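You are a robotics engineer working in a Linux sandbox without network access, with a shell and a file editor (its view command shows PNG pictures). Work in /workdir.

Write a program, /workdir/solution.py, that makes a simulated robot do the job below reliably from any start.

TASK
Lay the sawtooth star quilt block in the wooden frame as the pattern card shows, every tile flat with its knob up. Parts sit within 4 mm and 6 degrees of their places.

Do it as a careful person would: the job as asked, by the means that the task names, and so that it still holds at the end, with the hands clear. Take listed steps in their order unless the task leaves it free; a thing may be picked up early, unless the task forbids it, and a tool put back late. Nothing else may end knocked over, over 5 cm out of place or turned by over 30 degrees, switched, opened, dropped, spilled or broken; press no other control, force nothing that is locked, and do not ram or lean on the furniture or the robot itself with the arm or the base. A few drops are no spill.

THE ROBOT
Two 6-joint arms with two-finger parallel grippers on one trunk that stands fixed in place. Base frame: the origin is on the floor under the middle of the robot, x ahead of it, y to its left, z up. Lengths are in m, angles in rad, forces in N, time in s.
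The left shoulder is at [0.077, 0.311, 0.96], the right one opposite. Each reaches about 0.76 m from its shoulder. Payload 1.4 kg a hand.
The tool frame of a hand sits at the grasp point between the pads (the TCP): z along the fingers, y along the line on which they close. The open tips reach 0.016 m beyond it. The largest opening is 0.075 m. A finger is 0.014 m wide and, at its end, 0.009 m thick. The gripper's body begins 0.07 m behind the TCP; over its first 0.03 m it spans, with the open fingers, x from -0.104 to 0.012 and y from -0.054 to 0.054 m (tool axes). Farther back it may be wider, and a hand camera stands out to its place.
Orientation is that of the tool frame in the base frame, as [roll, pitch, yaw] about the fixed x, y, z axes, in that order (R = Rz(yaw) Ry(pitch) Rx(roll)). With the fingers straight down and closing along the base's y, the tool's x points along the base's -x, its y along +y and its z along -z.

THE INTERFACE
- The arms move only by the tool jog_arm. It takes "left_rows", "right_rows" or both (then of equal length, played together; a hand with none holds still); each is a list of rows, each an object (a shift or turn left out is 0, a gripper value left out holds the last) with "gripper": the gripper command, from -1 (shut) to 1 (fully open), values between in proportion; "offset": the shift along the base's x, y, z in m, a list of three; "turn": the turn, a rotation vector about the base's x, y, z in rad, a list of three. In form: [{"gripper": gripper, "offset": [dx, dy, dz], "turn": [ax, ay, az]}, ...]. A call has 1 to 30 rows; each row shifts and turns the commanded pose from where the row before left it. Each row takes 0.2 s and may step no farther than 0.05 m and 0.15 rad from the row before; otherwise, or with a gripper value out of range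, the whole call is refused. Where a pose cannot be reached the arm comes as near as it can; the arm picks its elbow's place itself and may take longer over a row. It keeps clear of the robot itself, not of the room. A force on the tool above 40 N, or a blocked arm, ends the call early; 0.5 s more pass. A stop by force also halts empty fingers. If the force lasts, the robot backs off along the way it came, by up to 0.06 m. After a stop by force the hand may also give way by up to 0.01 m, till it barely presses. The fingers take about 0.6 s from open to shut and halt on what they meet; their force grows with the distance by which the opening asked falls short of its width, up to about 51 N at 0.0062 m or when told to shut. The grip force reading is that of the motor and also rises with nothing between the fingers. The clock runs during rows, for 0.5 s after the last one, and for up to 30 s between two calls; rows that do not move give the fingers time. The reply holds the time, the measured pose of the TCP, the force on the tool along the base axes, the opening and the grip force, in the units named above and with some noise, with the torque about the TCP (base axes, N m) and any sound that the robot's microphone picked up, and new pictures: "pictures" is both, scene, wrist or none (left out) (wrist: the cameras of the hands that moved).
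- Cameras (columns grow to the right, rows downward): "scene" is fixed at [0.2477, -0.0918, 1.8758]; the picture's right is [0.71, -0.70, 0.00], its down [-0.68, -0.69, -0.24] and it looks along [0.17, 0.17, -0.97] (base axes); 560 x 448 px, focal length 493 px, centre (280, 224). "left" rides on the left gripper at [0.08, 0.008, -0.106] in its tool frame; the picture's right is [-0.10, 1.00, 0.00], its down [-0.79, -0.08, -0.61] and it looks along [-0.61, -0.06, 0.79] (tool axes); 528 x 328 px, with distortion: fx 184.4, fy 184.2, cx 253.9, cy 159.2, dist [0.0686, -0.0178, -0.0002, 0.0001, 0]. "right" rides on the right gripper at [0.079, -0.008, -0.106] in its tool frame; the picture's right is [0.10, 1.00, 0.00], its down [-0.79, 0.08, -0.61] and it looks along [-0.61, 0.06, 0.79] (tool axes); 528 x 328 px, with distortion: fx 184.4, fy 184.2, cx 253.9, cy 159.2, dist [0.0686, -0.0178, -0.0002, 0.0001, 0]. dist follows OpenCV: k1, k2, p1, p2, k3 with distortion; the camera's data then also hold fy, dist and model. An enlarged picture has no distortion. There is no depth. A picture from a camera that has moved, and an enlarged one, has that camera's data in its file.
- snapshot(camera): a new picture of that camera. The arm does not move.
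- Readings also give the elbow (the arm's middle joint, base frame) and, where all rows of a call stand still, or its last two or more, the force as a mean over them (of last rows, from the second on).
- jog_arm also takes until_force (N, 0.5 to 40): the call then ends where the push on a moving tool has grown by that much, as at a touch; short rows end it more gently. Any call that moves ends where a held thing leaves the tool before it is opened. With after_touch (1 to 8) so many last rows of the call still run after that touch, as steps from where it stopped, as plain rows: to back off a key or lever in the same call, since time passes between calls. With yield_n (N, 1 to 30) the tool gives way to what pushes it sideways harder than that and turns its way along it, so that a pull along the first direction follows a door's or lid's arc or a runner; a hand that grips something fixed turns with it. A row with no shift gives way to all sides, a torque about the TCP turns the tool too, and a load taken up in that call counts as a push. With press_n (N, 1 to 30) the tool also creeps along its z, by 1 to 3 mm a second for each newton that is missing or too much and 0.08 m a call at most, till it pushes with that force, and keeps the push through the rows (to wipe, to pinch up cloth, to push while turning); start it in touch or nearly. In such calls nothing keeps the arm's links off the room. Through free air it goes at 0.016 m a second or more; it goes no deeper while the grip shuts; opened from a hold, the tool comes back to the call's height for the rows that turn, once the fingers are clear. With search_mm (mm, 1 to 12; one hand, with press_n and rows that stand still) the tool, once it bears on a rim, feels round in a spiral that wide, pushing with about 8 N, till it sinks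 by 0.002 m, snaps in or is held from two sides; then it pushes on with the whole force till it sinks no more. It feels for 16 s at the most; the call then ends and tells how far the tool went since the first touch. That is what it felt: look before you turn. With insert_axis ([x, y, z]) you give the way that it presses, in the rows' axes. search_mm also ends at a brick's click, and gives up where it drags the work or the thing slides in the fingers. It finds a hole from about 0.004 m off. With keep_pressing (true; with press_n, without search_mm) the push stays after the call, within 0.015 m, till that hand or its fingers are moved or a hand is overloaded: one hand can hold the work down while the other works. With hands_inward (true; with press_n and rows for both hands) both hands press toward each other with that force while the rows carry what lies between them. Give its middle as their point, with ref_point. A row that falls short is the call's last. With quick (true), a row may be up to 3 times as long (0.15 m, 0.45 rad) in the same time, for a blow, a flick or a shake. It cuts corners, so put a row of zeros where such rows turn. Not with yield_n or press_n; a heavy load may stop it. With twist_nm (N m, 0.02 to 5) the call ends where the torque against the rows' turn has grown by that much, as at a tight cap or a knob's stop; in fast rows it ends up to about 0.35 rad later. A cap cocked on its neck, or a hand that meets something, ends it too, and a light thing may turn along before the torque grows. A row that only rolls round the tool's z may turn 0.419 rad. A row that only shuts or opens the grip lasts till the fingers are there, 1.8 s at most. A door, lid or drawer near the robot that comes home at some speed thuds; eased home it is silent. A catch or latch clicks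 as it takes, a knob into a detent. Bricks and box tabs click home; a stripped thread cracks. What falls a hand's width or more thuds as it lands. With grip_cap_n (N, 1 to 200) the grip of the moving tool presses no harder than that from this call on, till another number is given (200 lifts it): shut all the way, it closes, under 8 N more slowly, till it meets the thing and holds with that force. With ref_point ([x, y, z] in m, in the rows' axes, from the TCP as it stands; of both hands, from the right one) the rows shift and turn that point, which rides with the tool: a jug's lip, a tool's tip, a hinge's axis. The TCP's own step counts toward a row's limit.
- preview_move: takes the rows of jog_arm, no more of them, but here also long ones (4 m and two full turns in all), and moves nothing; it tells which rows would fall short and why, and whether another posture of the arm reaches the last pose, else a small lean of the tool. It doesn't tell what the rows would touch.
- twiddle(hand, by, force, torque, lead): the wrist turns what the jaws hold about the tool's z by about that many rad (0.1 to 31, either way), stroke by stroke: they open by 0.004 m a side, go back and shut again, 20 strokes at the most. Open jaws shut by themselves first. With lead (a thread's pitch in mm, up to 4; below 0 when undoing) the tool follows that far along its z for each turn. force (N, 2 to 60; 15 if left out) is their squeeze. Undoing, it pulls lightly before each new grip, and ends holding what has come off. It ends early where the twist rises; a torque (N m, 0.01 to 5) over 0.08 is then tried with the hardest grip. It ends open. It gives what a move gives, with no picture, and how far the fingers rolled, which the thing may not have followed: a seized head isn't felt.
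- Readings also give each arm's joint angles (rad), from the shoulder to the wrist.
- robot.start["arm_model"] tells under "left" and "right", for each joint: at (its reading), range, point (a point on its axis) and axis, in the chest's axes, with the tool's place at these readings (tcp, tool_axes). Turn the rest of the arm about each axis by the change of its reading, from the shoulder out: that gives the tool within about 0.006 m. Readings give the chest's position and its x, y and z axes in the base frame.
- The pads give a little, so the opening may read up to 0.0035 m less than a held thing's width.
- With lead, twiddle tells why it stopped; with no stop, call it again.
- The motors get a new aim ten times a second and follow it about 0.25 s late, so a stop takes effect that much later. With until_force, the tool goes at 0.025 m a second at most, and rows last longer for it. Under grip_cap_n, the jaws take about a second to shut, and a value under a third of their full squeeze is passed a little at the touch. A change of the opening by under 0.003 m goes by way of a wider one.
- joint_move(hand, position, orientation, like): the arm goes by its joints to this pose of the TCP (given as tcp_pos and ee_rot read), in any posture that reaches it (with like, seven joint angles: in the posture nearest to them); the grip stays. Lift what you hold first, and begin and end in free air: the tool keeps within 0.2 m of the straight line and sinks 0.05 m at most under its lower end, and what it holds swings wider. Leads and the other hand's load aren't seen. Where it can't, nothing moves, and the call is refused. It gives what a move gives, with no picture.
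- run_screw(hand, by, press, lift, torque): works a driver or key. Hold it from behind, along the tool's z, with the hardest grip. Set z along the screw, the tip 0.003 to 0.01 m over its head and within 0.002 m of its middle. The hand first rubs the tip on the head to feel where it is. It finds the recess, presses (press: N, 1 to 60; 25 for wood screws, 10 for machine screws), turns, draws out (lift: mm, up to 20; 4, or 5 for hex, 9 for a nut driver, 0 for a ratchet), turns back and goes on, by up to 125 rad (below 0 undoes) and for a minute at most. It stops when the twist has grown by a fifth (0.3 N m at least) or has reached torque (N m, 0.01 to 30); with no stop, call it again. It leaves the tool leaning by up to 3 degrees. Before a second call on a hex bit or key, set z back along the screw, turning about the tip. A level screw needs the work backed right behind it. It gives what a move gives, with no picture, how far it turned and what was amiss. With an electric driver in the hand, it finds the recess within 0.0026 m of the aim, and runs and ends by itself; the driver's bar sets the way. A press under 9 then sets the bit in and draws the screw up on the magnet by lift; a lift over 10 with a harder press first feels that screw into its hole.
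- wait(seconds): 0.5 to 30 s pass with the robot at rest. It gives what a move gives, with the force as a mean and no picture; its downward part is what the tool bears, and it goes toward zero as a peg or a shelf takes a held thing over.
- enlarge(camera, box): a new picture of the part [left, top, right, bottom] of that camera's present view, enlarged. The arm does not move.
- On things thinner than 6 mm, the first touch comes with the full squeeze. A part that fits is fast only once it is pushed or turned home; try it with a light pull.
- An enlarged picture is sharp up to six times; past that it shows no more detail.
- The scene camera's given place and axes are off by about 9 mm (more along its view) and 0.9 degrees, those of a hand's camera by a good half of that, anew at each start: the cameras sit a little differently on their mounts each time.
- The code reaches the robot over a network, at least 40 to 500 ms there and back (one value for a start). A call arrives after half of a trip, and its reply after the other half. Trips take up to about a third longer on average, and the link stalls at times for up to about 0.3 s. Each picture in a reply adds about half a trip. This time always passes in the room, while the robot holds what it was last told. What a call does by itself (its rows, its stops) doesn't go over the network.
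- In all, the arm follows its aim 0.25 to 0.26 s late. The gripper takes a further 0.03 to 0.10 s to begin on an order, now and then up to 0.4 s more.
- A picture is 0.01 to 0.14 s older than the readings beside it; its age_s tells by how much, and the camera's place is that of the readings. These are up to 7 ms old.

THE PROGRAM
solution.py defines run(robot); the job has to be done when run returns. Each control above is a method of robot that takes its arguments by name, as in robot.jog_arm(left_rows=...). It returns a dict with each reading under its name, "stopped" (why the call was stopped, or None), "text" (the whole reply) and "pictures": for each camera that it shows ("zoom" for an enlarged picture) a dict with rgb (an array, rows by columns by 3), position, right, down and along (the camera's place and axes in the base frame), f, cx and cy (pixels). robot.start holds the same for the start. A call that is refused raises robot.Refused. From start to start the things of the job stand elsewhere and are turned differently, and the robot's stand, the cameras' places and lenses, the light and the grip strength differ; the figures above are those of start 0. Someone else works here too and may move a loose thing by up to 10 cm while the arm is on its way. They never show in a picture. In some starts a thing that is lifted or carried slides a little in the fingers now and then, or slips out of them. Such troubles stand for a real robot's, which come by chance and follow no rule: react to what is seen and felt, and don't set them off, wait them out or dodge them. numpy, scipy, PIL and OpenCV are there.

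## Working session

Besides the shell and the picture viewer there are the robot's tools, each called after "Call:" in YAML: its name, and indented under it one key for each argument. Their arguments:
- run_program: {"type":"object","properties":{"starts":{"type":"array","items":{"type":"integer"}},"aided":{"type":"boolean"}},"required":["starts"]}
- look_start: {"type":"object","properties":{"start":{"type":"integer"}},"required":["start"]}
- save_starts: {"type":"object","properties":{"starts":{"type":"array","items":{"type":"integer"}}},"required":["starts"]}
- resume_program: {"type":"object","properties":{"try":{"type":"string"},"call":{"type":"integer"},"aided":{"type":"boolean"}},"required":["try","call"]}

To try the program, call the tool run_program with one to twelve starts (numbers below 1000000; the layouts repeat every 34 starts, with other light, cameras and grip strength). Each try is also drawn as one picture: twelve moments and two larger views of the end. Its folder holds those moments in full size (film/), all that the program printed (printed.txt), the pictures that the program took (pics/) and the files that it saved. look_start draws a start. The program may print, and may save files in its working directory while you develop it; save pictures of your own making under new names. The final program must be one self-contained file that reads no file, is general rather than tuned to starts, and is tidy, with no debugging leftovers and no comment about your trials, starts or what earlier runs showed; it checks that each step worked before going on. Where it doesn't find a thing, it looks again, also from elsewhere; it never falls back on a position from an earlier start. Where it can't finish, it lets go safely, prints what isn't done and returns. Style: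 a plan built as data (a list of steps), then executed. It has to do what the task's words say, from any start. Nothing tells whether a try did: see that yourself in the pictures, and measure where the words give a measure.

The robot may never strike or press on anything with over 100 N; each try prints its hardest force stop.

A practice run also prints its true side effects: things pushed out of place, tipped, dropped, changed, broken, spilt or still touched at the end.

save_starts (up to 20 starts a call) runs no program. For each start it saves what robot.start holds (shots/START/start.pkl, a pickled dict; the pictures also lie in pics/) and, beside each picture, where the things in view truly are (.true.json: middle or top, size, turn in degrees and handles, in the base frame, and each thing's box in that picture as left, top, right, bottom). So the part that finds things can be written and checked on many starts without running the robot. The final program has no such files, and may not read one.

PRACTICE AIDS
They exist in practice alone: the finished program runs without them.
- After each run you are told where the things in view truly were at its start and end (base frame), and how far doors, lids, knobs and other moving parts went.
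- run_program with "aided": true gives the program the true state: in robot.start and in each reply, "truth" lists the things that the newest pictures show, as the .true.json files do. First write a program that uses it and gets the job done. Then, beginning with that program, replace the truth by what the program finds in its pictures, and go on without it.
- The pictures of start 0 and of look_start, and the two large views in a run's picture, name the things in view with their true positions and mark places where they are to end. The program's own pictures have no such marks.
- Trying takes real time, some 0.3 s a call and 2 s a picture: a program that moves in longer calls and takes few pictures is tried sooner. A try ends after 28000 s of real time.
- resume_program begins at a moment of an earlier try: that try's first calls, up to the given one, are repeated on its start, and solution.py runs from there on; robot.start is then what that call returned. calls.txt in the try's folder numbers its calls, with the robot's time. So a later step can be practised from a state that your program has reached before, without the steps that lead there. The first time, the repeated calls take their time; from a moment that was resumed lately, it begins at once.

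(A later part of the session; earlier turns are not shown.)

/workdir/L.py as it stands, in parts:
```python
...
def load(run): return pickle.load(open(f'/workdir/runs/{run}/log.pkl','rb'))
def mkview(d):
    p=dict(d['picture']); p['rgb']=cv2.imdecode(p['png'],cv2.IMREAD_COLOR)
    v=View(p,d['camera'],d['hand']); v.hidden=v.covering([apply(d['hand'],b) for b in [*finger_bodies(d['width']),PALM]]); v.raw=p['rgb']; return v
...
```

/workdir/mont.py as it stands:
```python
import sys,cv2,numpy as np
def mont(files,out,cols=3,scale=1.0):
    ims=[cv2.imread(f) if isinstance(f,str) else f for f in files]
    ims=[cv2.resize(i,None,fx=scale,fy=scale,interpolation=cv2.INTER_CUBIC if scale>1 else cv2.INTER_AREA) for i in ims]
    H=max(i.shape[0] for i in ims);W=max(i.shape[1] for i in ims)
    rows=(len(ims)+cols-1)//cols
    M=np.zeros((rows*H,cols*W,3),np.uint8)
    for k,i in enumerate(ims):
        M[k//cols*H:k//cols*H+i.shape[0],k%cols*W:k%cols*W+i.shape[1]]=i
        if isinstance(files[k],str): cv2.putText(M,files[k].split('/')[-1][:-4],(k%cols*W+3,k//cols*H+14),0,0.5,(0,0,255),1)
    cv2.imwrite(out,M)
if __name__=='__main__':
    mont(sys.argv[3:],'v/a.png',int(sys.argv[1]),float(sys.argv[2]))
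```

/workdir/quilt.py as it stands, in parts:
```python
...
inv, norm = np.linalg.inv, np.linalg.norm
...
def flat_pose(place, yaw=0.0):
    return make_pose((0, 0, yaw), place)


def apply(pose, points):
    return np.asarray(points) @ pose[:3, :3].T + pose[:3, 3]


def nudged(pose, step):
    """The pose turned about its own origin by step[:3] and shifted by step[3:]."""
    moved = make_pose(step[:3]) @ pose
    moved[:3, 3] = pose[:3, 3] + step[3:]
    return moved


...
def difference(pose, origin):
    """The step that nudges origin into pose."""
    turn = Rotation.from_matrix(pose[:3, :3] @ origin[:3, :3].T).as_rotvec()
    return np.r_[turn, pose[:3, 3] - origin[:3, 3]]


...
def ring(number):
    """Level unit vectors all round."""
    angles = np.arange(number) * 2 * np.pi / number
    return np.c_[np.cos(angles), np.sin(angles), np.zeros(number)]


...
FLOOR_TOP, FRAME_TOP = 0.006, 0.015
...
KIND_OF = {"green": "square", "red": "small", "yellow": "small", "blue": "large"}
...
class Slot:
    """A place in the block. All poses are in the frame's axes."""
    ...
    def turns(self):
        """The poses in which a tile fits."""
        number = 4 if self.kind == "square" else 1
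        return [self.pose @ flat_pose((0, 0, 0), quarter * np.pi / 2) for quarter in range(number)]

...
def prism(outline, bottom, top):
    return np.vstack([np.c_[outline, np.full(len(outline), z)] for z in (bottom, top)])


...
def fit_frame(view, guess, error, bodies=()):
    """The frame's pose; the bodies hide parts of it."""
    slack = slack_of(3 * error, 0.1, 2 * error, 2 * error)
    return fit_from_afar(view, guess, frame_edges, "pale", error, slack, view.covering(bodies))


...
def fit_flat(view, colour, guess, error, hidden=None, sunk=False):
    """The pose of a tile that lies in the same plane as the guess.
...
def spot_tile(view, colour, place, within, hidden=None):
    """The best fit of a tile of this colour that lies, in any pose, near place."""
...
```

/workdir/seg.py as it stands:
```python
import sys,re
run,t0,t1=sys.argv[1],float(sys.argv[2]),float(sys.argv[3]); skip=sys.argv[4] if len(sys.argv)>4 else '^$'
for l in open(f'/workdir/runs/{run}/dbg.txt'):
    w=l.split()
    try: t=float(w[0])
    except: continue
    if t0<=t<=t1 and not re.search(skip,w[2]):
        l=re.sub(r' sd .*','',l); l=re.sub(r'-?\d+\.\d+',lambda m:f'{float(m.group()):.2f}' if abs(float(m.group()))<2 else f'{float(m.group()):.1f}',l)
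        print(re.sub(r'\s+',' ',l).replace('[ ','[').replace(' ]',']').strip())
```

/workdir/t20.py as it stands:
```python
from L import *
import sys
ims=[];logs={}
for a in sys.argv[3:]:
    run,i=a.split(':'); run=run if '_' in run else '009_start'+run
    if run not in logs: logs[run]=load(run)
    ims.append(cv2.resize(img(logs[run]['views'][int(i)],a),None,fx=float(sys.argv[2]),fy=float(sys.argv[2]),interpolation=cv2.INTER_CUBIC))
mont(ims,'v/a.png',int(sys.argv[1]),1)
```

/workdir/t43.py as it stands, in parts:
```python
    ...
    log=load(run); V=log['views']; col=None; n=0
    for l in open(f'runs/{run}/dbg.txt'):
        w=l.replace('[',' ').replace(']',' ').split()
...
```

Call:
run_program:
  starts: [26,31,13,23]

```text
start 26: the program ran to its end; ended at 190 s after 109 calls; force stops 0; side effects: none; picture: runs/016_start26/film.png
truly, at the start (base frame, m): quilt block frame middle [0.52, -0.09, 0.755], turned -90.0 degrees; square tile middle [0.371, -0.138, 0.758], turned 82.0 degrees; square tile middle [0.774, -0.264, 0.752], turned 87.0 degrees; square tile middle [0.557, 0.247, 0.76], turned 134.0 degrees; square tile middle [0.547, -0.285, 0.76], turned 5.0 degrees; large triangle tile middle [0.54, 0.095, 0.76], turned 164.0 degrees; large triangle tile middle [0.381, -0.418, 0.761], turned -63.0 degrees; large triangle tile middle [0.735, 0.051, 0.752], turned 130.0 degrees; large triangle tile middle [0.651, -0.365, 0.76], turned 94.0 degrees; small triangle tile middle [0.353, 0.172, 0.751], turned -151.0 degrees; small triangle tile middle [0.751, -0.12, 0.752], turned 110.0 degrees; small triangle tile middle [0.668, -0.155, 0.76], turned 162.0 degrees; small triangle tile middle [0.739, -0.425, 0.752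], turned 6.0 degrees; small triangle tile middle [0.536, -0.449, 0.757], turned -22.0 degrees; small triangle tile middle [0.369, 0.013, 0.758], turned -173.0 degrees; small triangle tile middle [0.474, -0.285, 0.76], turned 72.0 degrees
truly, at the end (base frame, m): quilt block frame middle [0.52, -0.09, 0.755], turned -90.0 degrees; square tile middle [0.371, -0.138, 0.758], turned 82.0 degrees; square tile middle [0.774, -0.264, 0.752], turned 87.0 degrees; square tile middle [0.557, 0.247, 0.76], turned 134.0 degrees; square tile middle [0.547, -0.285, 0.76], turned 5.0 degrees; large triangle tile middle [0.54, 0.095, 0.76], turned 164.0 degrees; large triangle tile middle [0.381, -0.418, 0.761], turned -63.0 degrees; large triangle tile middle [0.735, 0.051, 0.752], turned 130.0 degrees; large triangle tile middle [0.651, -0.365, 0.76], turned 94.0 degrees; small triangle tile middle [0.353, 0.172, 0.751], turned -151.0 degrees; small triangle tile middle [0.742, -0.154, 0.752], turned 113.0 degrees; small triangle tile middle [0.664, -0.158, 0.76], turned 167.0 degrees; small triangle tile middle [0.743, -0.398, 0.752], turned 6.0 degrees; small triangle tile middle [0.536, -0.449, 0.757], turned -21.0 degrees; small triangle tile middle [0.369, 0.013, 0.758], turned -173.0 degrees; small triangle tile middle [0.474, -0.284, 0.76], turned 72.0 degrees
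press 0.005 small r 0.709 lean 45 meant [-30.   0.] got [-4. -0.] tilt 1
side 0.0 small r 0.710 lean 48 meant [-28. -28.] got [-10. -27.] tilt 1
side -0.003 small r 0.680 lean 45 meant [-28.  28.] got [-3. 22.] tilt 1
press 0.012 small r 0.684 lean 45 meant [-30.   0.] got [ 4. -0.] tilt 1

start 31: the program ran to its end; ended at 253 s after 138 calls; force stops 0; side effects: none; picture: runs/016_start31/film.png
truly, at the start (base frame, m): quilt block frame middle [0.52, -0.19, 0.755], turned -90.0 degrees; square tile middle [0.391, -0.039, 0.76], turned 75.0 degrees; square tile middle [0.757, -0.333, 0.752], turned -71.0 degrees; square tile middle [0.542, 0.198, 0.752], turned -174.0 degrees; square tile middle [0.636, -0.431, 0.76], turned 78.0 degrees; large triangle tile middle [0.412, 0.189, 0.752], turned 7.0 degrees; large triangle tile middle [0.405, -0.473, 0.76], turned 92.0 degrees; large triangle tile middle [0.651, -0.02, 0.76], turned 86.0 degrees; large triangle tile middle [0.537, -0.437, 0.76], turned 159.0 degrees; small triangle tile middle [0.359, 0.04, 0.755], turned -172.0 degrees; small triangle tile middle [0.75, -0.421, 0.752], turned -61.0 degrees; small triangle tile middle [0.458, -0.003, 0.76], turned -81.0 degrees; small triangle tile middle [0.498, -0.526, 0.76], turned -71.0 degrees; small triangle tile middle [0.415, -0.348, 0.76], turned -80.0 degrees; small triangle tile middle [0.651, 0.103, 0.76], turned -73.0 degrees; small triangle tile middle [0.754, -0.186, 0.752], turned 120.0 degrees
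truly, at the end (base frame, m): quilt block frame middle [0.52, -0.19, 0.755], turned -90.0 degrees; square tile middle [0.391, -0.039, 0.76], turned 75.0 degrees; square tile middle [0.745, -0.297, 0.752], turned -84.0 degrees; square tile middle [0.542, 0.198, 0.752], turned -174.0 degrees; square tile middle [0.636, -0.431, 0.76], turned 78.0 degrees; large triangle tile middle [0.412, 0.189, 0.752], turned 7.0 degrees; large triangle tile middle [0.405, -0.473, 0.76], turned 92.0 degrees; large triangle tile middle [0.651, -0.019, 0.76], turned 84.0 degrees; large triangle tile middle [0.537, -0.437, 0.76], turned 159.0 degrees; small triangle tile middle [0.359, 0.04, 0.755], turned -172.0 degrees; small triangle tile middle [0.73, -0.37, 0.752], turned -61.0 degrees; small triangle tile middle [0.458, -0.003, 0.76], turned -81.0 degrees; small triangle tile middle [0.498, -0.526, 0.76], turned -71.0 degrees; small triangle tile middle [0.415, -0.348, 0.76], turned -80.0 degrees; small triangle tile middle [0.651, 0.103, 0.76], turned -73.0 degrees; small triangle tile middle [0.754, -0.186, 0.752], turned 120.0 degrees
press 0.005 small r 0.695 lean 40 meant [-30.  -0.] got [-6. -1.] tilt 0
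side 0.0 small r 0.693 lean 45 meant [-28.  28.] got [-15.  32.] tilt 1
side -0.003 square r 0.692 lean 57 meant [-28.  28.] got [-12.  32.] tilt 0
press 0.012 square r 0.681 lean 35 meant [-30.   0.] got [-6.  1.] tilt 0
a red tile is not where it was
side -0.003 small r 0.679 lean 45 meant [-28. -28.] got [  5. -13.] tilt 0
press 0.012 small r 0.687 lean 40 meant [-30.   0.] got [-4. 17.] tilt 1

start 13: the program ran to its end; ended at 285 s after 138 calls; force stops 0; side effects: none; picture: runs/016_start13/film.png
truly, at the start (base frame, m): quilt block frame middle [0.52, -0.09, 0.755], turned -90.0 degrees; square tile middle [0.372, 0.064, 0.758], turned -103.0 degrees; square tile middle [0.54, -0.454, 0.756], turned -51.0 degrees; square tile middle [0.547, 0.14, 0.76], turned -50.0 degrees; square tile middle [0.689, -0.201, 0.76], turned 165.0 degrees; large triangle tile middle [0.72, -0.014, 0.756], turned 94.0 degrees; large triangle tile middle [0.622, -0.387, 0.76], turned -79.0 degrees; large triangle tile middle [0.38, 0.28, 0.755], turned 51.0 degrees; large triangle tile middle [0.766, -0.283, 0.752], turned -108.0 degrees; small triangle tile middle [0.742, 0.141, 0.752], turned -87.0 degrees; small triangle tile middle [0.51, -0.262, 0.76], turned 10.0 degrees; small triangle tile middle [0.529, 0.067, 0.76], turned -61.0 degrees; small triangle tile middle [0.516, -0.344, 0.76], turned -92.0 degrees; small triangle tile middle [0.419, -0.267, 0.76], turned 93.0 degrees; small triangle tile middle [0.684, -0.108, 0.76], turned -86.0 degrees; small triangle tile middle [0.453, -0.422, 0.76], turned 22.0 degrees
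truly, at the end (base frame, m): quilt block frame middle [0.52, -0.09, 0.755], turned -90.0 degrees; square tile middle [0.372, 0.064, 0.758], turned -103.0 degrees; square tile middle [0.54, -0.454, 0.756], turned -51.0 degrees; square tile middle [0.547, 0.14, 0.76], turned -50.0 degrees; square tile middle [0.687, -0.203, 0.76], turned 165.0 degrees; large triangle tile middle [0.721, -0.014, 0.756], turned 93.0 degrees; large triangle tile middle [0.622, -0.387, 0.76], turned -79.0 degrees; large triangle tile middle [0.38, 0.28, 0.755], turned 51.0 degrees; large triangle tile middle [0.739, -0.311, 0.752], turned -107.0 degrees; small triangle tile middle [0.72, 0.178, 0.752], turned -93.0 degrees; small triangle tile middle [0.51, -0.262, 0.76], turned 10.0 degrees; small triangle tile middle [0.529, 0.067, 0.76], turned -61.0 degrees; small triangle tile middle [0.516, -0.344, 0.76], turned -92.0 degrees; small triangle tile middle [0.687, -0.13, 0.76], turned -87.0 degrees; small triangle tile middle [0.453, -0.422, 0.76], turned 22.0 degrees; small triangle tile middle [0.56, 0.287, 0.752], turned -73.0 degrees
a blue tile is not where it was
side -0.003 small r 0.716 lean 54 meant [-28.  28.] got [-12.  22.] tilt 1
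press 0.012 small r 0.713 lean 51 meant [-30.   0.] got [-17.   3.] tilt 1
press 0.005 large r 0.705 lean 45 meant [-30.  -0.] got [-17.  -1.] tilt 0
side 0.0 large r 0.689 lean 48 meant [-28. -28.] got [ -9. -26.] tilt 0
side -0.003 small r 0.661 lean 40 meant [-28. -28.] got [ -2. -19.] tilt 1
press 0.012 small r 0.662 lean 40 meant [-30.  -0.] got [ 0. -4.] tilt 1

start 23: the program ran to its end; ended at 295 s after 156 calls; force stops 0; side effects: none; picture: runs/016_start23/film.png
truly, at the start (base frame, m): quilt block frame middle [0.52, -0.09, 0.755], turned -90.0 degrees; square tile middle [0.367, 0.005, 0.757], turned 23.0 degrees; square tile middle [0.695, -0.101, 0.76], turned 103.0 degrees; square tile middle [0.505, 0.095, 0.76], turned 60.0 degrees; square tile middle [0.674, -0.286, 0.76], turned -47.0 degrees; large triangle tile middle [0.499, 0.185, 0.76], turned -85.0 degrees; large triangle tile middle [0.38, -0.421, 0.76], turned -111.0 degrees; large triangle tile middle [0.529, 0.303, 0.752], turned -30.0 degrees; large triangle tile middle [0.525, -0.447, 0.757], turned -13.0 degrees; small triangle tile middle [0.373, 0.136, 0.757], turned 64.0 degrees; small triangle tile middle [0.747, -0.211, 0.752], turned -33.0 degrees; small triangle tile middle [0.754, 0.162, 0.752], turned 67.0 degrees; small triangle tile middle [0.682, -0.36, 0.76], turned 14.0 degrees; small triangle tile middle [0.414, -0.248, 0.76], turned -80.0 degrees; small triangle tile middle [0.581, 0.057, 0.76], turned -177.0 degrees; small triangle tile middle [0.563, -0.362, 0.76], turned -103.0 degrees
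truly, at the end (base frame, m): quilt block frame middle [0.52, -0.09, 0.755], turned -90.0 degrees; square tile middle [0.367, 0.005, 0.757], turned 23.0 degrees; square tile middle [0.697, -0.127, 0.76], turned 105.0 degrees; square tile middle [0.505, 0.095, 0.76], turned 60.0 degrees; square tile middle [0.665, -0.34, 0.76], turned -62.0 degrees; large triangle tile middle [0.499, 0.185, 0.76], turned -85.0 degrees; large triangle tile middle [0.38, -0.421, 0.76], turned -111.0 degrees; large triangle tile middle [0.529, 0.303, 0.752], turned -30.0 degrees; large triangle tile middle [0.525, -0.447, 0.757], turned -13.0 degrees; small triangle tile middle [0.373, 0.135, 0.757], turned 64.0 degrees; small triangle tile middle [0.741, -0.241, 0.752], turned -25.0 degrees; small triangle tile middle [0.75, 0.207, 0.752], turned 64.0 degrees; small triangle tile middle [0.691, -0.379, 0.76], turned 29.0 degrees; small triangle tile middle [0.414, -0.248, 0.76], turned -80.0 degrees; small triangle tile middle [0.581, 0.057, 0.76], turned -177.0 degrees; small triangle tile middle [0.563, -0.362, 0.76], turned -103.0 degrees
press 0.005 small r 0.684 lean 45 meant [-30.  -0.] got [-4.  1.] tilt 1
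side 0.0 small r 0.688 lean 48 meant [-28.  28.] got [-13.  27.] tilt 1
side -0.003 small r 0.682 lean 48 meant [-28. -28.] got [ -9. -30.] tilt 1
press 0.012 small r 0.674 lean 35 meant [-30.   0.] got [-4. -2.] tilt 1
press 0.005 square r 0.657 lean 35 meant [-30.  -0.] got [-1.  3.] tilt 1
side 0.0 square r 0.655 lean 45 meant [-28. -28.] got [ -5. -25.] tilt 1
side -0.003 square r 0.604 lean 35 meant [-28. -28.] got [-12. -29.] tilt 1
press 0.012 square r 0.593 lean 35 meant [-30.  -0.] got [  2. -26.] tilt 1
```

```bash
cd /workdir; python3 seg.py 016_start31 95 260 'frame|spot' | cut -c1-150 | head -50; echo; python3 seg.py 016_start13 95 190 'frame|spot' | cut -c1-150 | head -22
```

```text
103.1 v28 far [('yellow', [746.0, -412.0, 737.0]), ('green', [751.0, -337.0, 737.0]), ('red', [736.0, -182.0, 738.0]), ('red', [704.0, -85.0, 746.0])]
103.1 v28 DRAG press 0.01 yellow [745.9 -412.3 737.0] r 0.69 cost 2.9 0 40.0
121.4 v29 tile yellow 0.77 119 [-9.1 3.0 1.75 2.9 4.6 0.36]
123.5 v30 tile yellow 0.81 104 [-18.2 -4.5 -15.7 -0.51 -4.3 0.47]
130.5 v31 tile yellow 0.73 106 [-13.3 -6.2 -9.1 1.17 -1.85 1.54]
130.5 v31 start off [20.8 -18.6 6.5 0.66 -1.42 -11.0] [-0.23 1.34 0.71 0.38 0.03 1.49]
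132.8 v31 down off [-1.22 13.2 0.29 -1.93 -0.55 -6.9]
134.9 v32 end off [0.36 12.1 -6.8 -4.0 -2.7 -0.85] [5. -0.90 -0.40]
137.1 v34 tile yellow 0.80 114 [31.0 6.3 28.7 8.5 -2.4 1.73]
137.1 v34 MOVED -6.2 -0.95
137.1 v34 DRAG side 0.00 yellow [743.2 -413.8 741.1] r 0.69 cost 3.4 0 45.0
139.7 v35 tile yellow 0.79 123 [-1.56 2.0 5.5 1.06 2.7 -3.2]
141.8 v36 tile yellow 0.81 119 [1.37 0.05 -6.8 -0.31 -2.5 -0.19]
148.6 v37 tile yellow 0.80 113 [-7.2 -1.90 -0.29 -0.42 0.55 1.78]
148.6 v37 start off [-0.73 1.67 10.3 0.80 0.34 -1.72] [-0.27 1.38 0.72 0.22 0.07 1.49]
151.3 v37 end off [0.76 10.9 5.0 -2.0 2.3 -1.54] [4. -1.10 0.10]
153.5 v39 tile yellow 0.74 119 [9.9 -5.0 -63.5 2.5 18.3 1.01]
153.5 v39 MOVED -14.6 32.4
153.5 v39 DRAG side -0.00 green [750.8 -336.9 737.0] r 0.69 cost 5.4 0.30 57.0
157.8 v40 tile green 0.82 154 [-4.3 -3.2 -36.4 1.36 3.4 1.52]
160.1 v41 tile green 0.81 151 [-0.38 0.31 -1.38 -0.34 -0.30 -0.32]
167.1 v42 tile green 0.89 151 [-0.44 -1.12 -1.81 0.31 0.45 0.99]
167.1 v42 start off [-0.85 44.6 -10.0 -3.1 -0.19 -9.3] [-0.23 1.47 0.68 -0.03 0.41 1.29]
170.1 v42 end off [-6.1 15.7 2.1 -3.2 1.56 -3.5] [5.1 -1.70 -1.40]
172.3 v44 tile green 0.85 152 [2.2 0.25 -177.1 2.5 17.8 1.60]
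172.3 v44 MOVED -12.4 31.9
172.3 v44 DRAG press 0.01 green [741.4 -300.8 740.8] r 0.68 cost 3.0 0 35.0
176.4 v45 tile green 0.85 155 [-4.5 3.9 -5.9 0.59 -4.0 -3.4]
178.4 v46 tile green 0.86 160 [-0.07 -0.62 2.5 1.35 2.5 -0.02]
186.8 v47 tile green 0.88 160 [-1.72 -12.5 2.1 3.3 1.20 5.5]
186.8 v47 start off [4.1 72.5 -7.8 -16.1 3.1 -43.7] [-0.10 1.44 0.39 0.60 0.07 1.47]
189.4 v47 down off [-6.7 61.5 9.7 -13.8 3.2 -9.9]
192.2 v48 end off [-0.03 17.6 -7.5 -2.8 -1.10 -3.2] [5.1 0.10 -0.30]
194.4 v50 tile green 0.83 159 [5.3 10.2 0.60 9.3 1.23 -2.4]
194.4 v50 MOVED -5.7 1.25
194.4 v50 DRAG press 0.01 red [735.7 -182.4 737.8] r 0.69 cost 2.3 0 40.0
203.5 v51 tile red 0.75 104 [2.8 0.48 -2.7 2.0 -6.2 0.91]
205.6 v52 tile red 0.50 63 [14.5 -3.3 8.1 -0.60 1.28 1.37]
209.6 v53 tile red 0.12 56 [-101.2 -60.6 -2409.6 8.6 7.2 -13.1]
216.7 v55 TROUBLE a red tile is not where it was
216.7 v55 DRAG side -0.00 red [704.3 -85.4 745.8] r 0.68 cost 1.52 0 45.0
224.1 v56 tile red 0.78 119 [9.2 8.9 -9.8 1.70 0.27 0.97]
226.2 v57 tile red 0.82 118 [-1.01 3.8 -0.01 -1.34 -0.13 -1.61]
229.8 v58 tile red 0.81 117 [-13.4 -14.6 6.0 2.3 1.20 2.2]
229.8 v58 start off [4.5 4.9 -3.3 2.3 2.1 -2.2] [0.44 1.29 0.87 0.17 -0.07 -1.50]
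232.5 v58 end off [3.0 -3.4 -5.4 1.75 -2.8 4.5] [2.6 2. -0.10]
234.6 v60 tile red 0.78 119 [18.2 -202.0 109.4 17.9 7.3 -4.3]
234.6 v60 MOVED 5.3 -12.8
234.6 v60 DRAG press 0.01 red [716.0 -94.5 743.1] r 0.69 cost 2.1 0 40.0
237.2 v61 tile red 0.63 94 [-6.5 -1.42 0.14 -0.48 0.79 -2.6]

121.7 v32 far [('blue', [727.0, -24.0, 744.0]), ('yellow', [758.0, 139.0, 740.0]), ('blue', [765.0, -298.0, 740.0]), ('red', [698.0, -127.0, 747.0])]
121.7 v32 DRAG press 0.01 blue [727.4 -23.5 744.4] r 0.72 cost 6.0 0 48.0
135.5 v33 tile blue 0.71 137 [-1.92 3.7 -12.8 3.3 -7.4 1.19]
138.0 v34 tile blue 0.68 73 [-50.9 16.7 -20.9 -1.25 1.92 0.11]
143.9 v35 tile blue 0.44 86 [-486.7 -61.3 -2256.4 -2.1 -0.32 -1.61]
151.1 v37 TROUBLE a blue tile is not where it was
151.1 v37 DRAG side -0.00 yellow [757.9 138.8 739.8] r 0.72 cost 3.0 0 54.0
165.2 v38 tile yellow 0.69 119 [-2.2 -11.3 13.0 9. 3.4 1.16]
169.4 v39 tile yellow 0.69 119 [-6.4 -1. -3.5 0.08 -3.4 0.13]
178.3 v40 tile yellow 0.70 111 [0.70 -4.8 2.9 -0.02 -0.18 0.50]
178.3 v40 start off [6.5 5.6 13.0 2.0 -0.47 -4.1] [-0.32 1.49 0.61 0.14 0.09 1.48]
182.9 v40 end off [8.3 55.6 17.8 -5.3 8.8 -14.3] [0.30 -0.70 1.30]
185.5 v42 tile yellow 0.65 119 [1.42 0.96 -61.2 3.6 7.3 0.97]
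185.5 v42 MOVED -12.1 21.9
185.5 v42 DRAG press 0.01 yellow [760. 162.8 742.6] r 0.71 cost 4.2 0 51.0
189.5 v43 tile yellow 0.60 121 [-4.1 -4.4 6.4 3.0 4.0 2.1]
```

```bash
cd /workdir; OMP_NUM_THREADS=1 python3 t20.py 3 0.85 016_start31:35 016_start31:37 016_start31:38 016_start31:51 016_start31:52 016_start31:53 016_start13:33 016_start13:34 016_start13:35 016_start13:40 016_start13:41 016_start13:42
```

```text
(no output)
```

View /workdir/v/a.png

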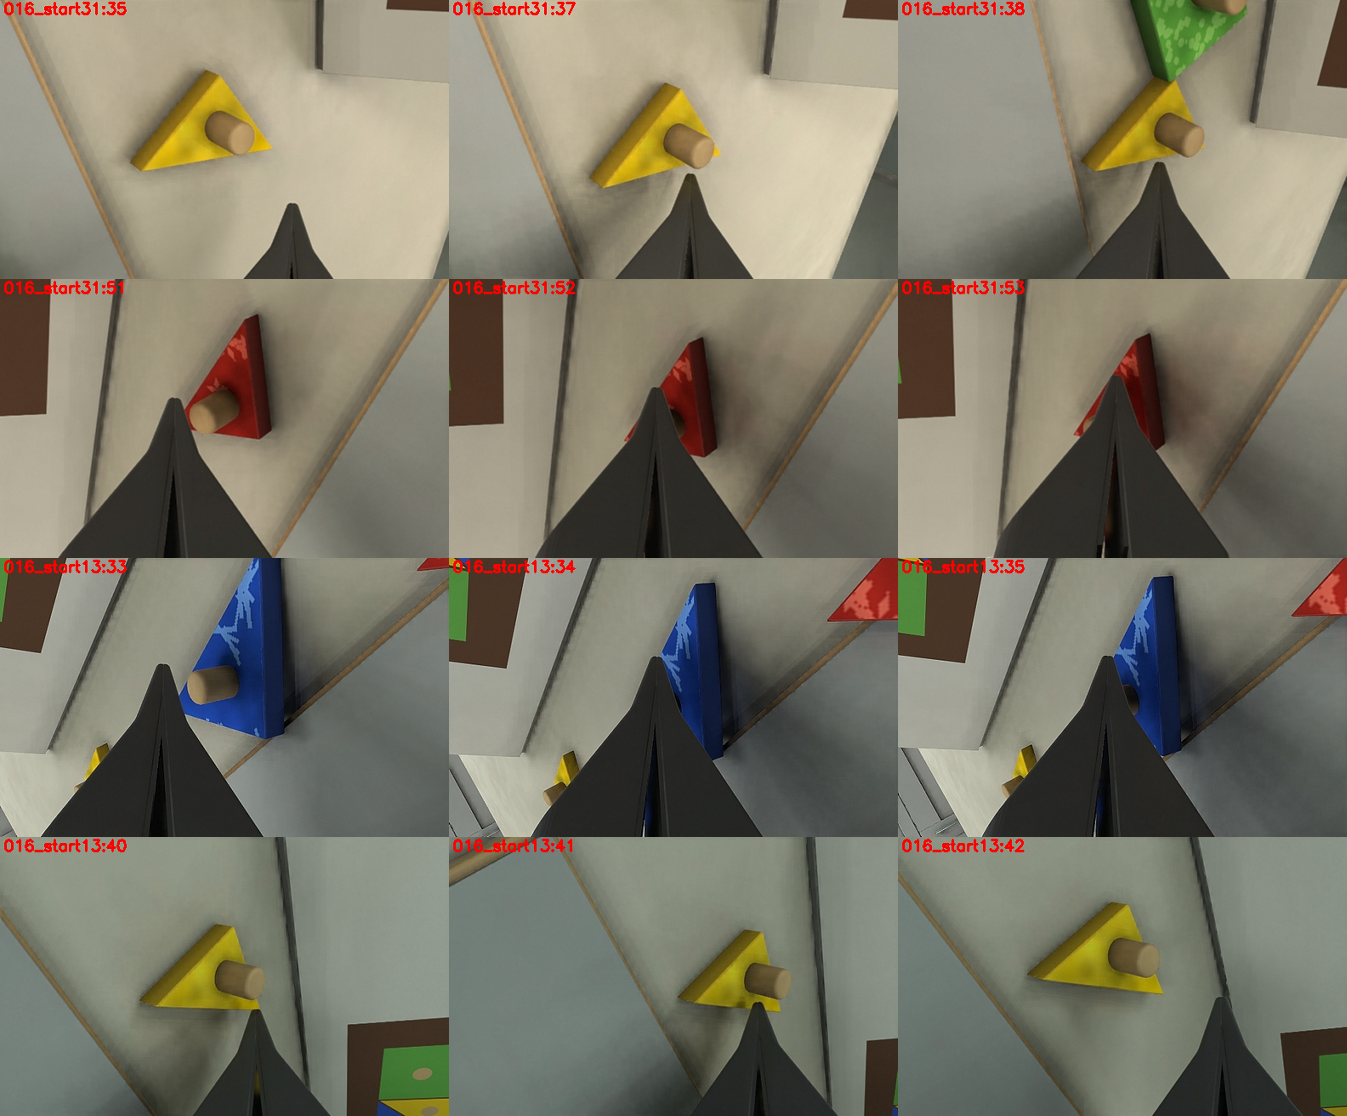

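```bash
cd /workdir; ls runs | grep 013; grep -h -i "choose\|plate" runs/013_start*/dbg.txt | cut -c1-120 | head -30; grep -n "judge yellow" runs/015_start{5,7,22}/dbg.txt | cut -c1-80 | head -12
```

```text
013_start0
013_start2
013_start3
013_start5
013_start7
 136.4 v32 plate green 190 0.695 118 z 0.581 tilt [ 3.91 -2.17] lean 29.837
 136.4 v33 plate green 130 0.638 119 z 0.775 tilt [-0.57  3.14] lean 29.837
 139.2 v35 plate green 190 0.650 120 z 0.515 tilt [ 9.95 -5.4 ] lean 29.837
 139.2 v36 plate green 130 0.664 120 z 0.686 tilt [1.02 1.3 ] lean 29.837
 175.8 v44 plate red 190 0.663 122 z 0.410 tilt [0.16 2.93] lean 29.345
 175.8 v45 plate red 130 0.567 123 z 0.702 tilt [-3.67  3.59] lean 29.345
 178.4 v47 plate red 190 0.683 122 z 0.539 tilt [-1.25  3.27] lean 29.434
 178.4 v48 plate red 130 0.543 124 z 0.646 tilt [-1.53  3.69] lean 29.434
 218.9 v56 plate yellow 190 0.738 110 z 0.390 tilt [-2.3  -2.03] lean 32.985
 218.9 v57 plate yellow 130 0.729 110 z 0.408 tilt [-3.01  0.2 ] lean 32.985
 221.7 v59 plate yellow 190 0.776 110 z 0.261 tilt [-0.16 -1.6 ] lean 33.109
 221.7 v60 plate yellow 130 0.763 110 z 0.401 tilt [-2.41 -0.39] lean 33.109
 254.6 v68 plate blue 190 0.682 159 z 1.086 tilt [ 1.27 -4.73] lean 30.233
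 254.6 v69 plate blue 130 0.634 159 z 1.049 tilt [-1.16 -0.38] lean 30.233
 257.3 v71 plate blue 190 0.693 159 z 0.986 tilt [ 1.21 -4.29] lean 30.333
 257.3 v72 plate blue 130 0.642 159 z 1.029 tilt [-1.88  0.5 ] lean 30.333
 149.8 v34 plate green 190 0.693 117 z 0.487 tilt [11.09 -3.6 ] lean 17.131
 149.8 v35 plate green 130 0.632 119 z 0.578 tilt [12.69 -5.54] lean 17.131
 152.9 v37 plate green 190 0.674 119 z 0.515 tilt [11.01 -4.86] lean 17.145
 152.9 v38 plate green 130 0.638 119 z 0.683 tilt [12.78 -6.18] lean 17.145
 196.7 v46 plate red 190 0.668 113 z -0.125 tilt [ -8.92 -32.66] lean 20.843
 196.7 v47 plate red 130 0.651 113 z 0.163 tilt [ -7.99 -34.86] lean 20.843
 199.8 v49 plate red 190 0.650 113 z -0.150 tilt [ -3.65 -11.13] lean 20.823
 199.8 v50 plate red 130 0.658 113 z 0.150 tilt [-12.01 -69.68] lean 20.823
 238.5 v58 plate yellow 190 0.743 116 z 0.615 tilt [ 2.64 -2.04] lean 18.109
 238.5 v59 plate yellow 130 0.755 117 z 0.741 tilt [2.1  0.35] lean 18.109
 241.5 v61 plate yellow 190 0.725 117 z 0.486 tilt [0.26 1.65] lean 18.111
 241.5 v62 plate yellow 130 0.754 117 z 0.703 tilt [ 1.76 -0.21] lean 18.111
 276.2 v70 plate blue 190 0.676 171 z 0.524 tilt [  5.51 -11.43] lean 17.727
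 276.2 v71 plate blue 130 0.620 172 z 0.536 tilt [  2.42 -10.74] lean 17.727
runs/015_start5/dbg.txt:317: 575.9 v181 judge yellow 0.896 94 [ 6.35 -3.41  3.13
runs/015_start5/dbg.txt:515: 901.3 v296 judge yellow 0.763 90 [ 15.68 -18.54 -29
runs/015_start5/dbg.txt:518: 906.8 v298 judge yellow 0.518 93 [ 32.09  16.57 -45
runs/015_start5/dbg.txt:553: 949.8 v315 judge yellow 0.723 93 [  5.15  -6.05 -14
runs/015_start5/dbg.txt:596:1016.6 v338 judge yellow 0.863 93 [ 1.52  0.78  1.85
runs/015_start5/dbg.txt:1482:2324.3 v853 judge yellow 0.823 81 [ 0.87 -5.93  7.1
runs/015_start5/dbg.txt:1484:2324.3 v854 judge yellow 0.804 96 [  7.78 -10.56 -2
runs/015_start5/dbg.txt:1486:2324.3 v855 judge yellow 0.786 98 [45.77 25.6  10.7
runs/015_start5/dbg.txt:1766:2763.2 v1017 judge yellow 0.886 94 [-4.74 -7.23  3.
runs/015_start7/dbg.txt:472:1051.3 v274 judge yellow 0.636 102 [-11.33  -3.74  -
runs/015_start7/dbg.txt:527:1180.1 v305 judge yellow 0.600 100 [ 30.29 -29.61   
runs/015_start7/dbg.txt:612:1317.3 v353 judge yellow 0.577 98 [  9.66 -56.39  -7
```

```bash
cd /workdir; grep -h "plate yellow 190" runs/013_start*/dbg.txt | cut -c1-90; OMP_NUM_THREADS=1 python3 t20.py 3 0.85 013_start0:55 013_start0:56 013_start0:43 013_start2:57 013_start2:58 013_start2:46
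```

```text
 218.9 v56 plate yellow 190 0.738 110 z 0.390 tilt [-2.3  -2.03] lean 32.985
 221.7 v59 plate yellow 190 0.776 110 z 0.261 tilt [-0.16 -1.6 ] lean 33.109
 238.5 v58 plate yellow 190 0.743 116 z 0.615 tilt [ 2.64 -2.04] lean 18.109
 241.5 v61 plate yellow 190 0.725 117 z 0.486 tilt [0.26 1.65] lean 18.111
 263.2 v59 plate yellow 190 0.647 121 z 0.858 tilt [-25.94 -36.78] lean 15.937
 267.2 v62 plate yellow 190 0.652 120 z 1.000 tilt [-23.44 -42.31] lean 15.914Traceback (most recent call last):
  File "/workdir/t20.py", line 7, in <module>
    ims.append(cv2.resize(img(logs[run]['views'][int(i)],a),None,fx=float(sys.argv[2]),fy=float(sys.argv[2]),interpolation=cv2.INTER_CUBIC))
                              ~~~~~~~~~~~~~~~~~~^^^^^^^^
IndexError: list index out of range
```

View /workdir/v/a.png

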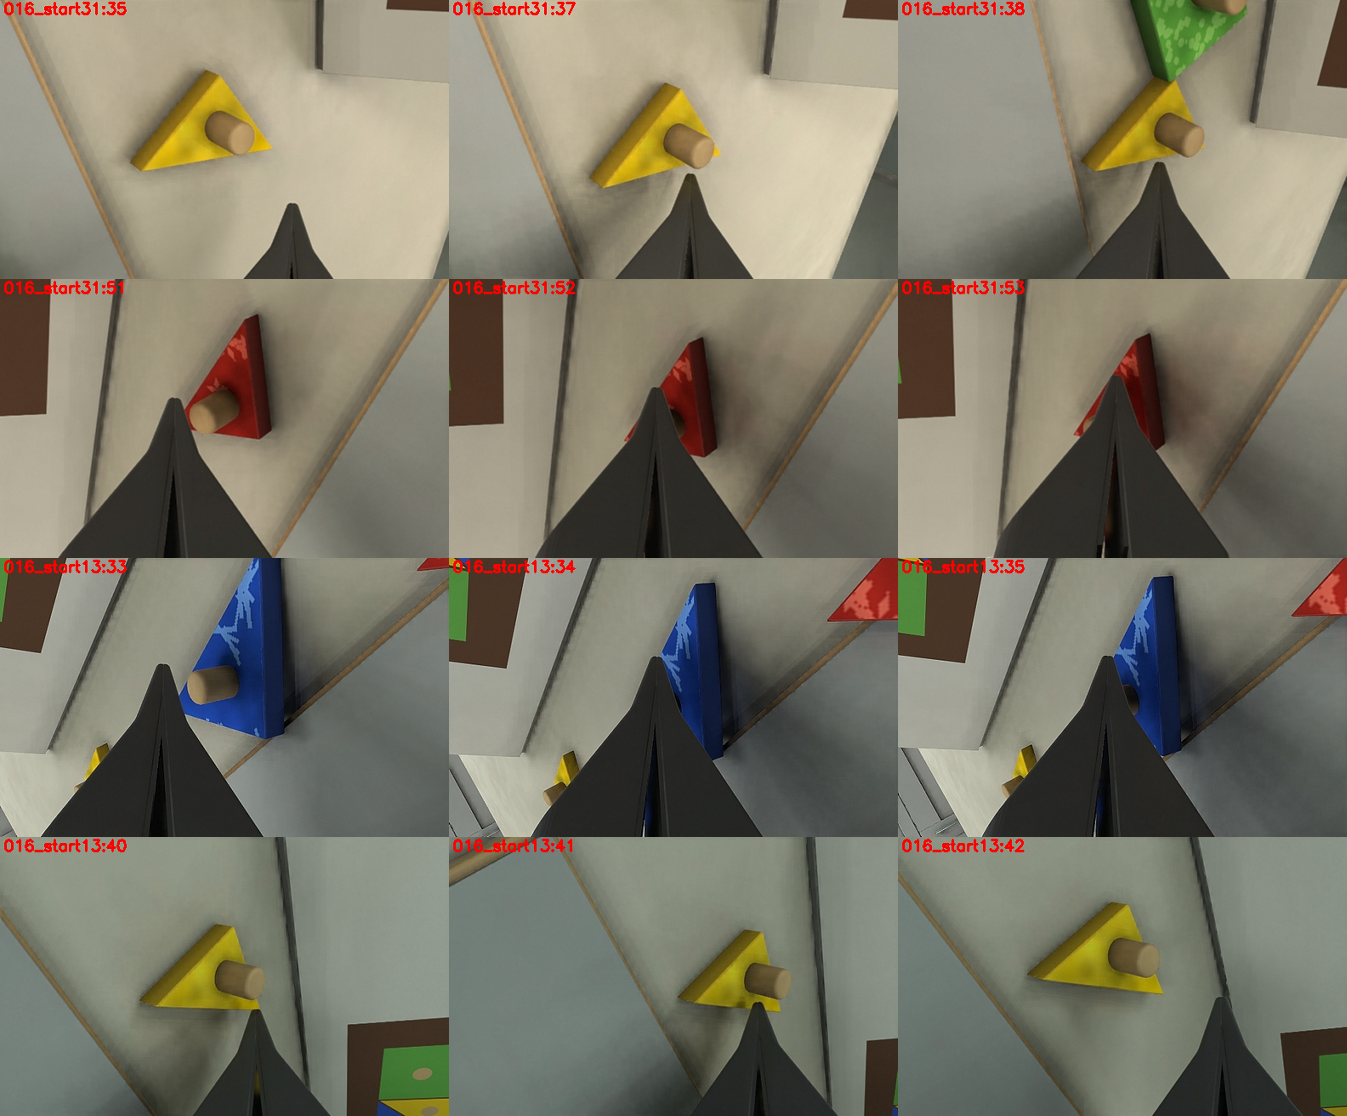

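```bash
cd /workdir; grep "plate yellow 190" runs/013_start*/dbg.txt | cut -c1-60; R=$(grep -l "v58 plate yellow 190" runs/013_start*/dbg.txt | head -1 | cut -d/ -f2); S=$(grep -l "v59 plate yellow 190 0.647" runs/013_start*/dbg.txt | cut -d/ -f2); T=$(grep -l "v56 plate yellow 190" runs/013_start*/dbg.txt | cut -d/ -f2); OMP_NUM_THREADS=1 python3 t20.py 3 0.85 $T:55 $R:57 $S:58 $T:56 $R:58 $S:59
```

```text
runs/013_start0/dbg.txt: 218.9 v56 plate yellow 190 0.738 11
runs/013_start0/dbg.txt: 221.7 v59 plate yellow 190 0.776 11
runs/013_start3/dbg.txt: 238.5 v58 plate yellow 190 0.743 11
runs/013_start3/dbg.txt: 241.5 v61 plate yellow 190 0.725 11
runs/013_start7/dbg.txt: 263.2 v59 plate yellow 190 0.647 12
runs/013_start7/dbg.txt: 267.2 v62 plate yellow 190 0.652 12
```

View /workdir/v/a.png

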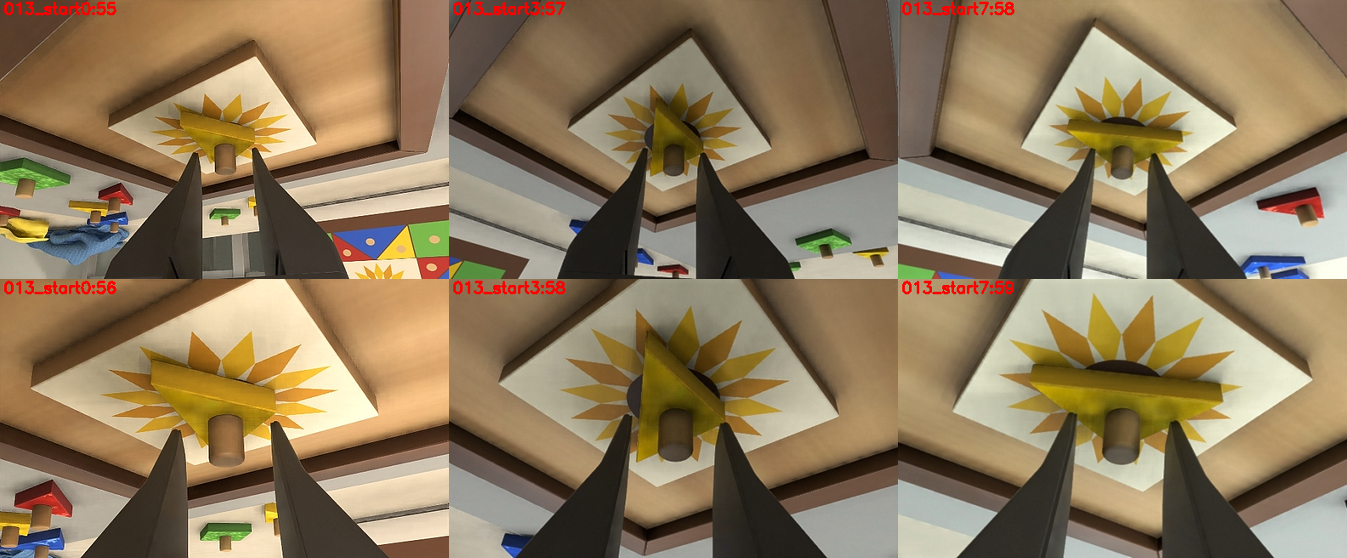

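```bash
cd /workdir; cat > t44.py <<'E'
from L import *
import sys
rng=np.random.default_rng(0); ims=[]
for run in ['013_start0','013_start3','013_start7']:
    log=load(run); V=log['views']
    for l in open(f'runs/{run}/dbg.txt'):
        w=l.replace('[',' ').replace(']',' ').split()
        if len(w)>4 and w[2]=='plate' and w[4]=='190':
            i=int(w[1][1:]); col=w[3]; a,b=V[i-1],V[i]; va,vb=mkview(a),mkview(b)
            fr=fit_frame(va,a['frame'],0.007,[apply(a['frame'],prism(ring(8)[:,:2]*0.03,0.015,0.024))])
            F=fr.pose; k=apply(inv(F)@va.hand,(0,0,0.009))
            best=max((fit_flat(vb,col,F@flat_pose((k[0],k[1],FRAME_TOP),y),0.004) for y in np.arange(0,6.28,0.2)),key=lambda f:f.support)
            T=best.pose; out=[]
            def err(p): return min((difference(p,t) for t in Slot(KIND_OF[col],T,None).turns()),key=norm)
            for v in (va,vb):
                ok=0; E=[]; S=[]
                for n in range(12):
                    g=nudged(T,np.r_[0,0,rng.normal()*0.06,rng.normal(size=2)*0.002,0])
                    f=fit_flat(v,col,g,0.005); e=err(f.pose); good=norm(e[3:])<0.0005 and norm(e[:3])<0.02; ok+=good; S.append(f.support*(1 if good else -1))
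                    if good: E.append(e[2:5]*1000)
                sp=spot_tile(v,col,T[:3,3]+[0.004,-0.005,0],0.03); e=err(sp.pose)
                out.append(f'ok {ok}/12 sup {max(S):.2f} bad {-min(min(S),0):.2f} {np.mean(E,0) if E else None} spot {sp.support:.2f} {norm(e[3:])*1000:.0f}mm {norm(e[:3]):.2f}')
            print(run[4:],i,col[:3],'%.2f'%fr.support,'sdz %.2f'%(1000*np.sqrt(inv(fr.information)[5,5])),*out,sep=' | ')
E
OMP_NUM_THREADS=1 python3 t44.py
```

```text
start0 | 32 | gre | 0.92 | sdz 0.06 | ok 0/12 sup -0.65 bad 0.69 None spot 0.73 7mm 0.01 | ok 12/12 sup 0.72 bad 0.00 [ 0.03 -0.02  0.02] spot 0.71 4mm 0.01
start0 | 35 | gre | 0.91 | sdz 0.06 | ok 12/12 sup 0.65 bad 0.00 [-1.31  0.27 -0.25] spot 0.77 0mm 0.01 | ok 12/12 sup 0.67 bad 0.00 [ 1.13  0.01 -0.  ] spot 0.70 0mm 0.01
start0 | 44 | red | 0.91 | sdz 0.06 | ok 0/12 sup -0.56 bad 0.58 None spot 0.58 3mm 0.00 | ok 12/12 sup 0.68 bad 0.00 [1.52 0.   0.02] spot 0.67 1mm 0.00
start0 | 47 | red | 0.91 | sdz 0.06 | ok 12/12 sup 0.61 bad 0.00 [-4.4   0.09  0.21] spot 0.61 0mm 0.01 | ok 12/12 sup 0.71 bad 0.00 [0.13 0.01 0.  ] spot 0.71 0mm 0.00
start0 | 56 | yel | 0.96 | sdz 0.05 | ok 12/12 sup 0.68 bad 0.00 [-6.06  0.39 -0.13] spot 0.71 1mm 0.01 | ok 12/12 sup 0.77 bad 0.00 [-0.93  0.   -0.  ] spot 0.76 0mm 0.01
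start0 | 59 | yel | 0.98 | sdz 0.05 | ok 12/12 sup 0.70 bad 0.00 [-9.12  0.17  0.  ] spot 0.72 1mm 0.01 | ok 12/12 sup 0.81 bad 0.00 [-0.41  0.   -0.01] spot 0.79 0mm 0.00
start0 | 68 | blu | 0.89 | sdz 0.06 | ok 12/12 sup 0.70 bad 0.00 [-1.23  0.06 -0.03] spot 0.72 2mm 0.01 | ok 12/12 sup 0.71 bad 0.00 [-0.07 -0.01  0.  ] spot 0.70 1mm 0.01
start0 | 71 | blu | 0.90 | sdz 0.06 | ok 12/12 sup 0.66 bad 0.00 [-1.12  0.1  -0.04] spot 0.63 1mm 0.01 | ok 12/12 sup 0.70 bad 0.00 [-0.34  0.   -0.  ] spot 0.70 1mm 0.00
start3 | 34 | gre | 0.94 | sdz 0.06 | ok 4/12 sup 0.66 bad 0.68 [ 4.1  -0.44  0.22] spot 0.70 1mm 0.01 | ok 12/12 sup 0.67 bad 0.00 [ 0.69 -0.01  0.01] spot 0.71 0mm 0.01
start3 | 37 | gre | 0.94 | sdz 0.07 | ok 12/12 sup 0.75 bad 0.00 [ 0.15 -0.16  0.13] spot 0.75 0mm 0.01 | ok 12/12 sup 0.63 bad 0.00 [-0.59 -0.   -0.01] spot 0.72 0mm 0.01
start3 | 46 | red | 0.93 | sdz 0.06 | ok 0/12 sup -0.57 bad 0.61 None spot 0.65 2mm 0.02 | ok 12/12 sup 0.64 bad 0.00 [ 0.71 -0.01 -0.02] spot 0.70 1mm 0.02
start3 | 49 | red | 0.91 | sdz 0.06 | ok 12/12 sup 0.66 bad 0.00 [-0.5   0.11  0.01] spot 0.67 1mm 0.02 | ok 12/12 sup 0.62 bad 0.00 [0.16 0.02 0.03] spot 0.63 0mm 0.01
start3 | 58 | yel | 0.93 | sdz 0.06 | ok 12/12 sup 0.72 bad 0.00 [-1.43 -0.07 -0.17] spot 0.74 1mm 0.01 | ok 12/12 sup 0.66 bad 0.00 [ 0.17 -0.   -0.  ] spot 0.74 1mm 0.01
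start3 | 61 | yel | 0.93 | sdz 0.06 | ok 12/12 sup 0.68 bad 0.00 [ 3.81 -0.08 -0.09] spot 0.75 1mm 0.01 | ok 12/12 sup 0.74 bad 0.00 [-0.22 -0.   -0.  ] spot 0.75 0mm 0.00
start3 | 70 | blu | 0.89 | sdz 0.06 | ok 12/12 sup 0.72 bad 0.00 [0.3  0.15 0.06] spot 0.74 0mm 0.01 | ok 12/12 sup 0.67 bad 0.00 [-0.13 -0.    0.  ] spot 0.68 0mm 0.01
start3 | 73 | blu | 0.91 | sdz 0.06 | ok 12/12 sup 0.70 bad 0.00 [-0.07  0.02  0.02] spot 0.73 0mm 0.01 | ok 12/12 sup 0.66 bad 0.00 [-0.16 -0.   -0.  ] spot 0.71 0mm 0.01
start7 | 35 | gre | 0.96 | sdz 0.06 | ok 0/12 sup -0.73 bad 0.75 None spot 0.77 2mm 0.01 | ok 12/12 sup 0.71 bad 0.00 [ 0.46 -0.01 -0.  ] spot 0.77 1mm 0.01
start7 | 38 | gre | 0.96 | sdz 0.06 | ok 12/12 sup 0.79 bad 0.00 [2.89 0.02 0.11] spot 0.80 0mm 0.01 | ok 12/12 sup 0.69 bad 0.00 [0.98 0.01 0.01] spot 0.78 0mm 0.02
start7 | 47 | red | 0.97 | sdz 0.06 | ok 12/12 sup 0.50 bad 0.00 [12.41  0.33  0.24] spot 0.53 2mm 0.08 | ok 12/12 sup 0.47 bad 0.00 [-0.79  0.    0.  ] spot 0.56 1mm 0.04
start7 | 50 | red | 0.97 | sdz 0.06 | ok 12/12 sup 0.55 bad 0.00 [-0.77 -0.02  0.08] spot 0.55 1mm 0.00 | ok 12/12 sup 0.49 bad 0.00 [0.53 0.01 0.01] spot 0.50 0mm 0.01
start7 | 59 | yel | 0.93 | sdz 0.06 | ok 12/12 sup 0.70 bad 0.00 [ 2.98 -0.03  0.15] spot 0.74 1mm 0.04 | ok 12/12 sup 0.61 bad 0.00 [0.73 0.01 0.01] spot 0.70 1mm 0.04
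start7 | 62 | yel | 0.92 | sdz 0.06 | ok 12/12 sup 0.69 bad 0.00 [ 2.07 -0.04  0.03] spot 0.70 1mm 0.04 | ok 12/12 sup 0.60 bad 0.00 [-0.07  0.01  0.01] spot 0.63 1mm 0.06
start7 | 71 | blu | 0.89 | sdz 0.06 | ok 0/12 sup -0.71 bad 0.73 None spot 0.76 3mm 0.04 | ok 12/12 sup 0.72 bad 0.00 [-0.04  0.    0.  ] spot 0.75 2mm 0.02
start7 | 74 | blu | 0.89 | sdz 0.06 | ok 12/12 sup 0.72 bad 0.00 [-0.05  0.02 -0.07] spot 0.73 0mm 0.02 | ok 12/12 sup 0.73 bad 0.00 [ 0.04  0.   -0.  ] spot 0.74 0mm 0.01
```

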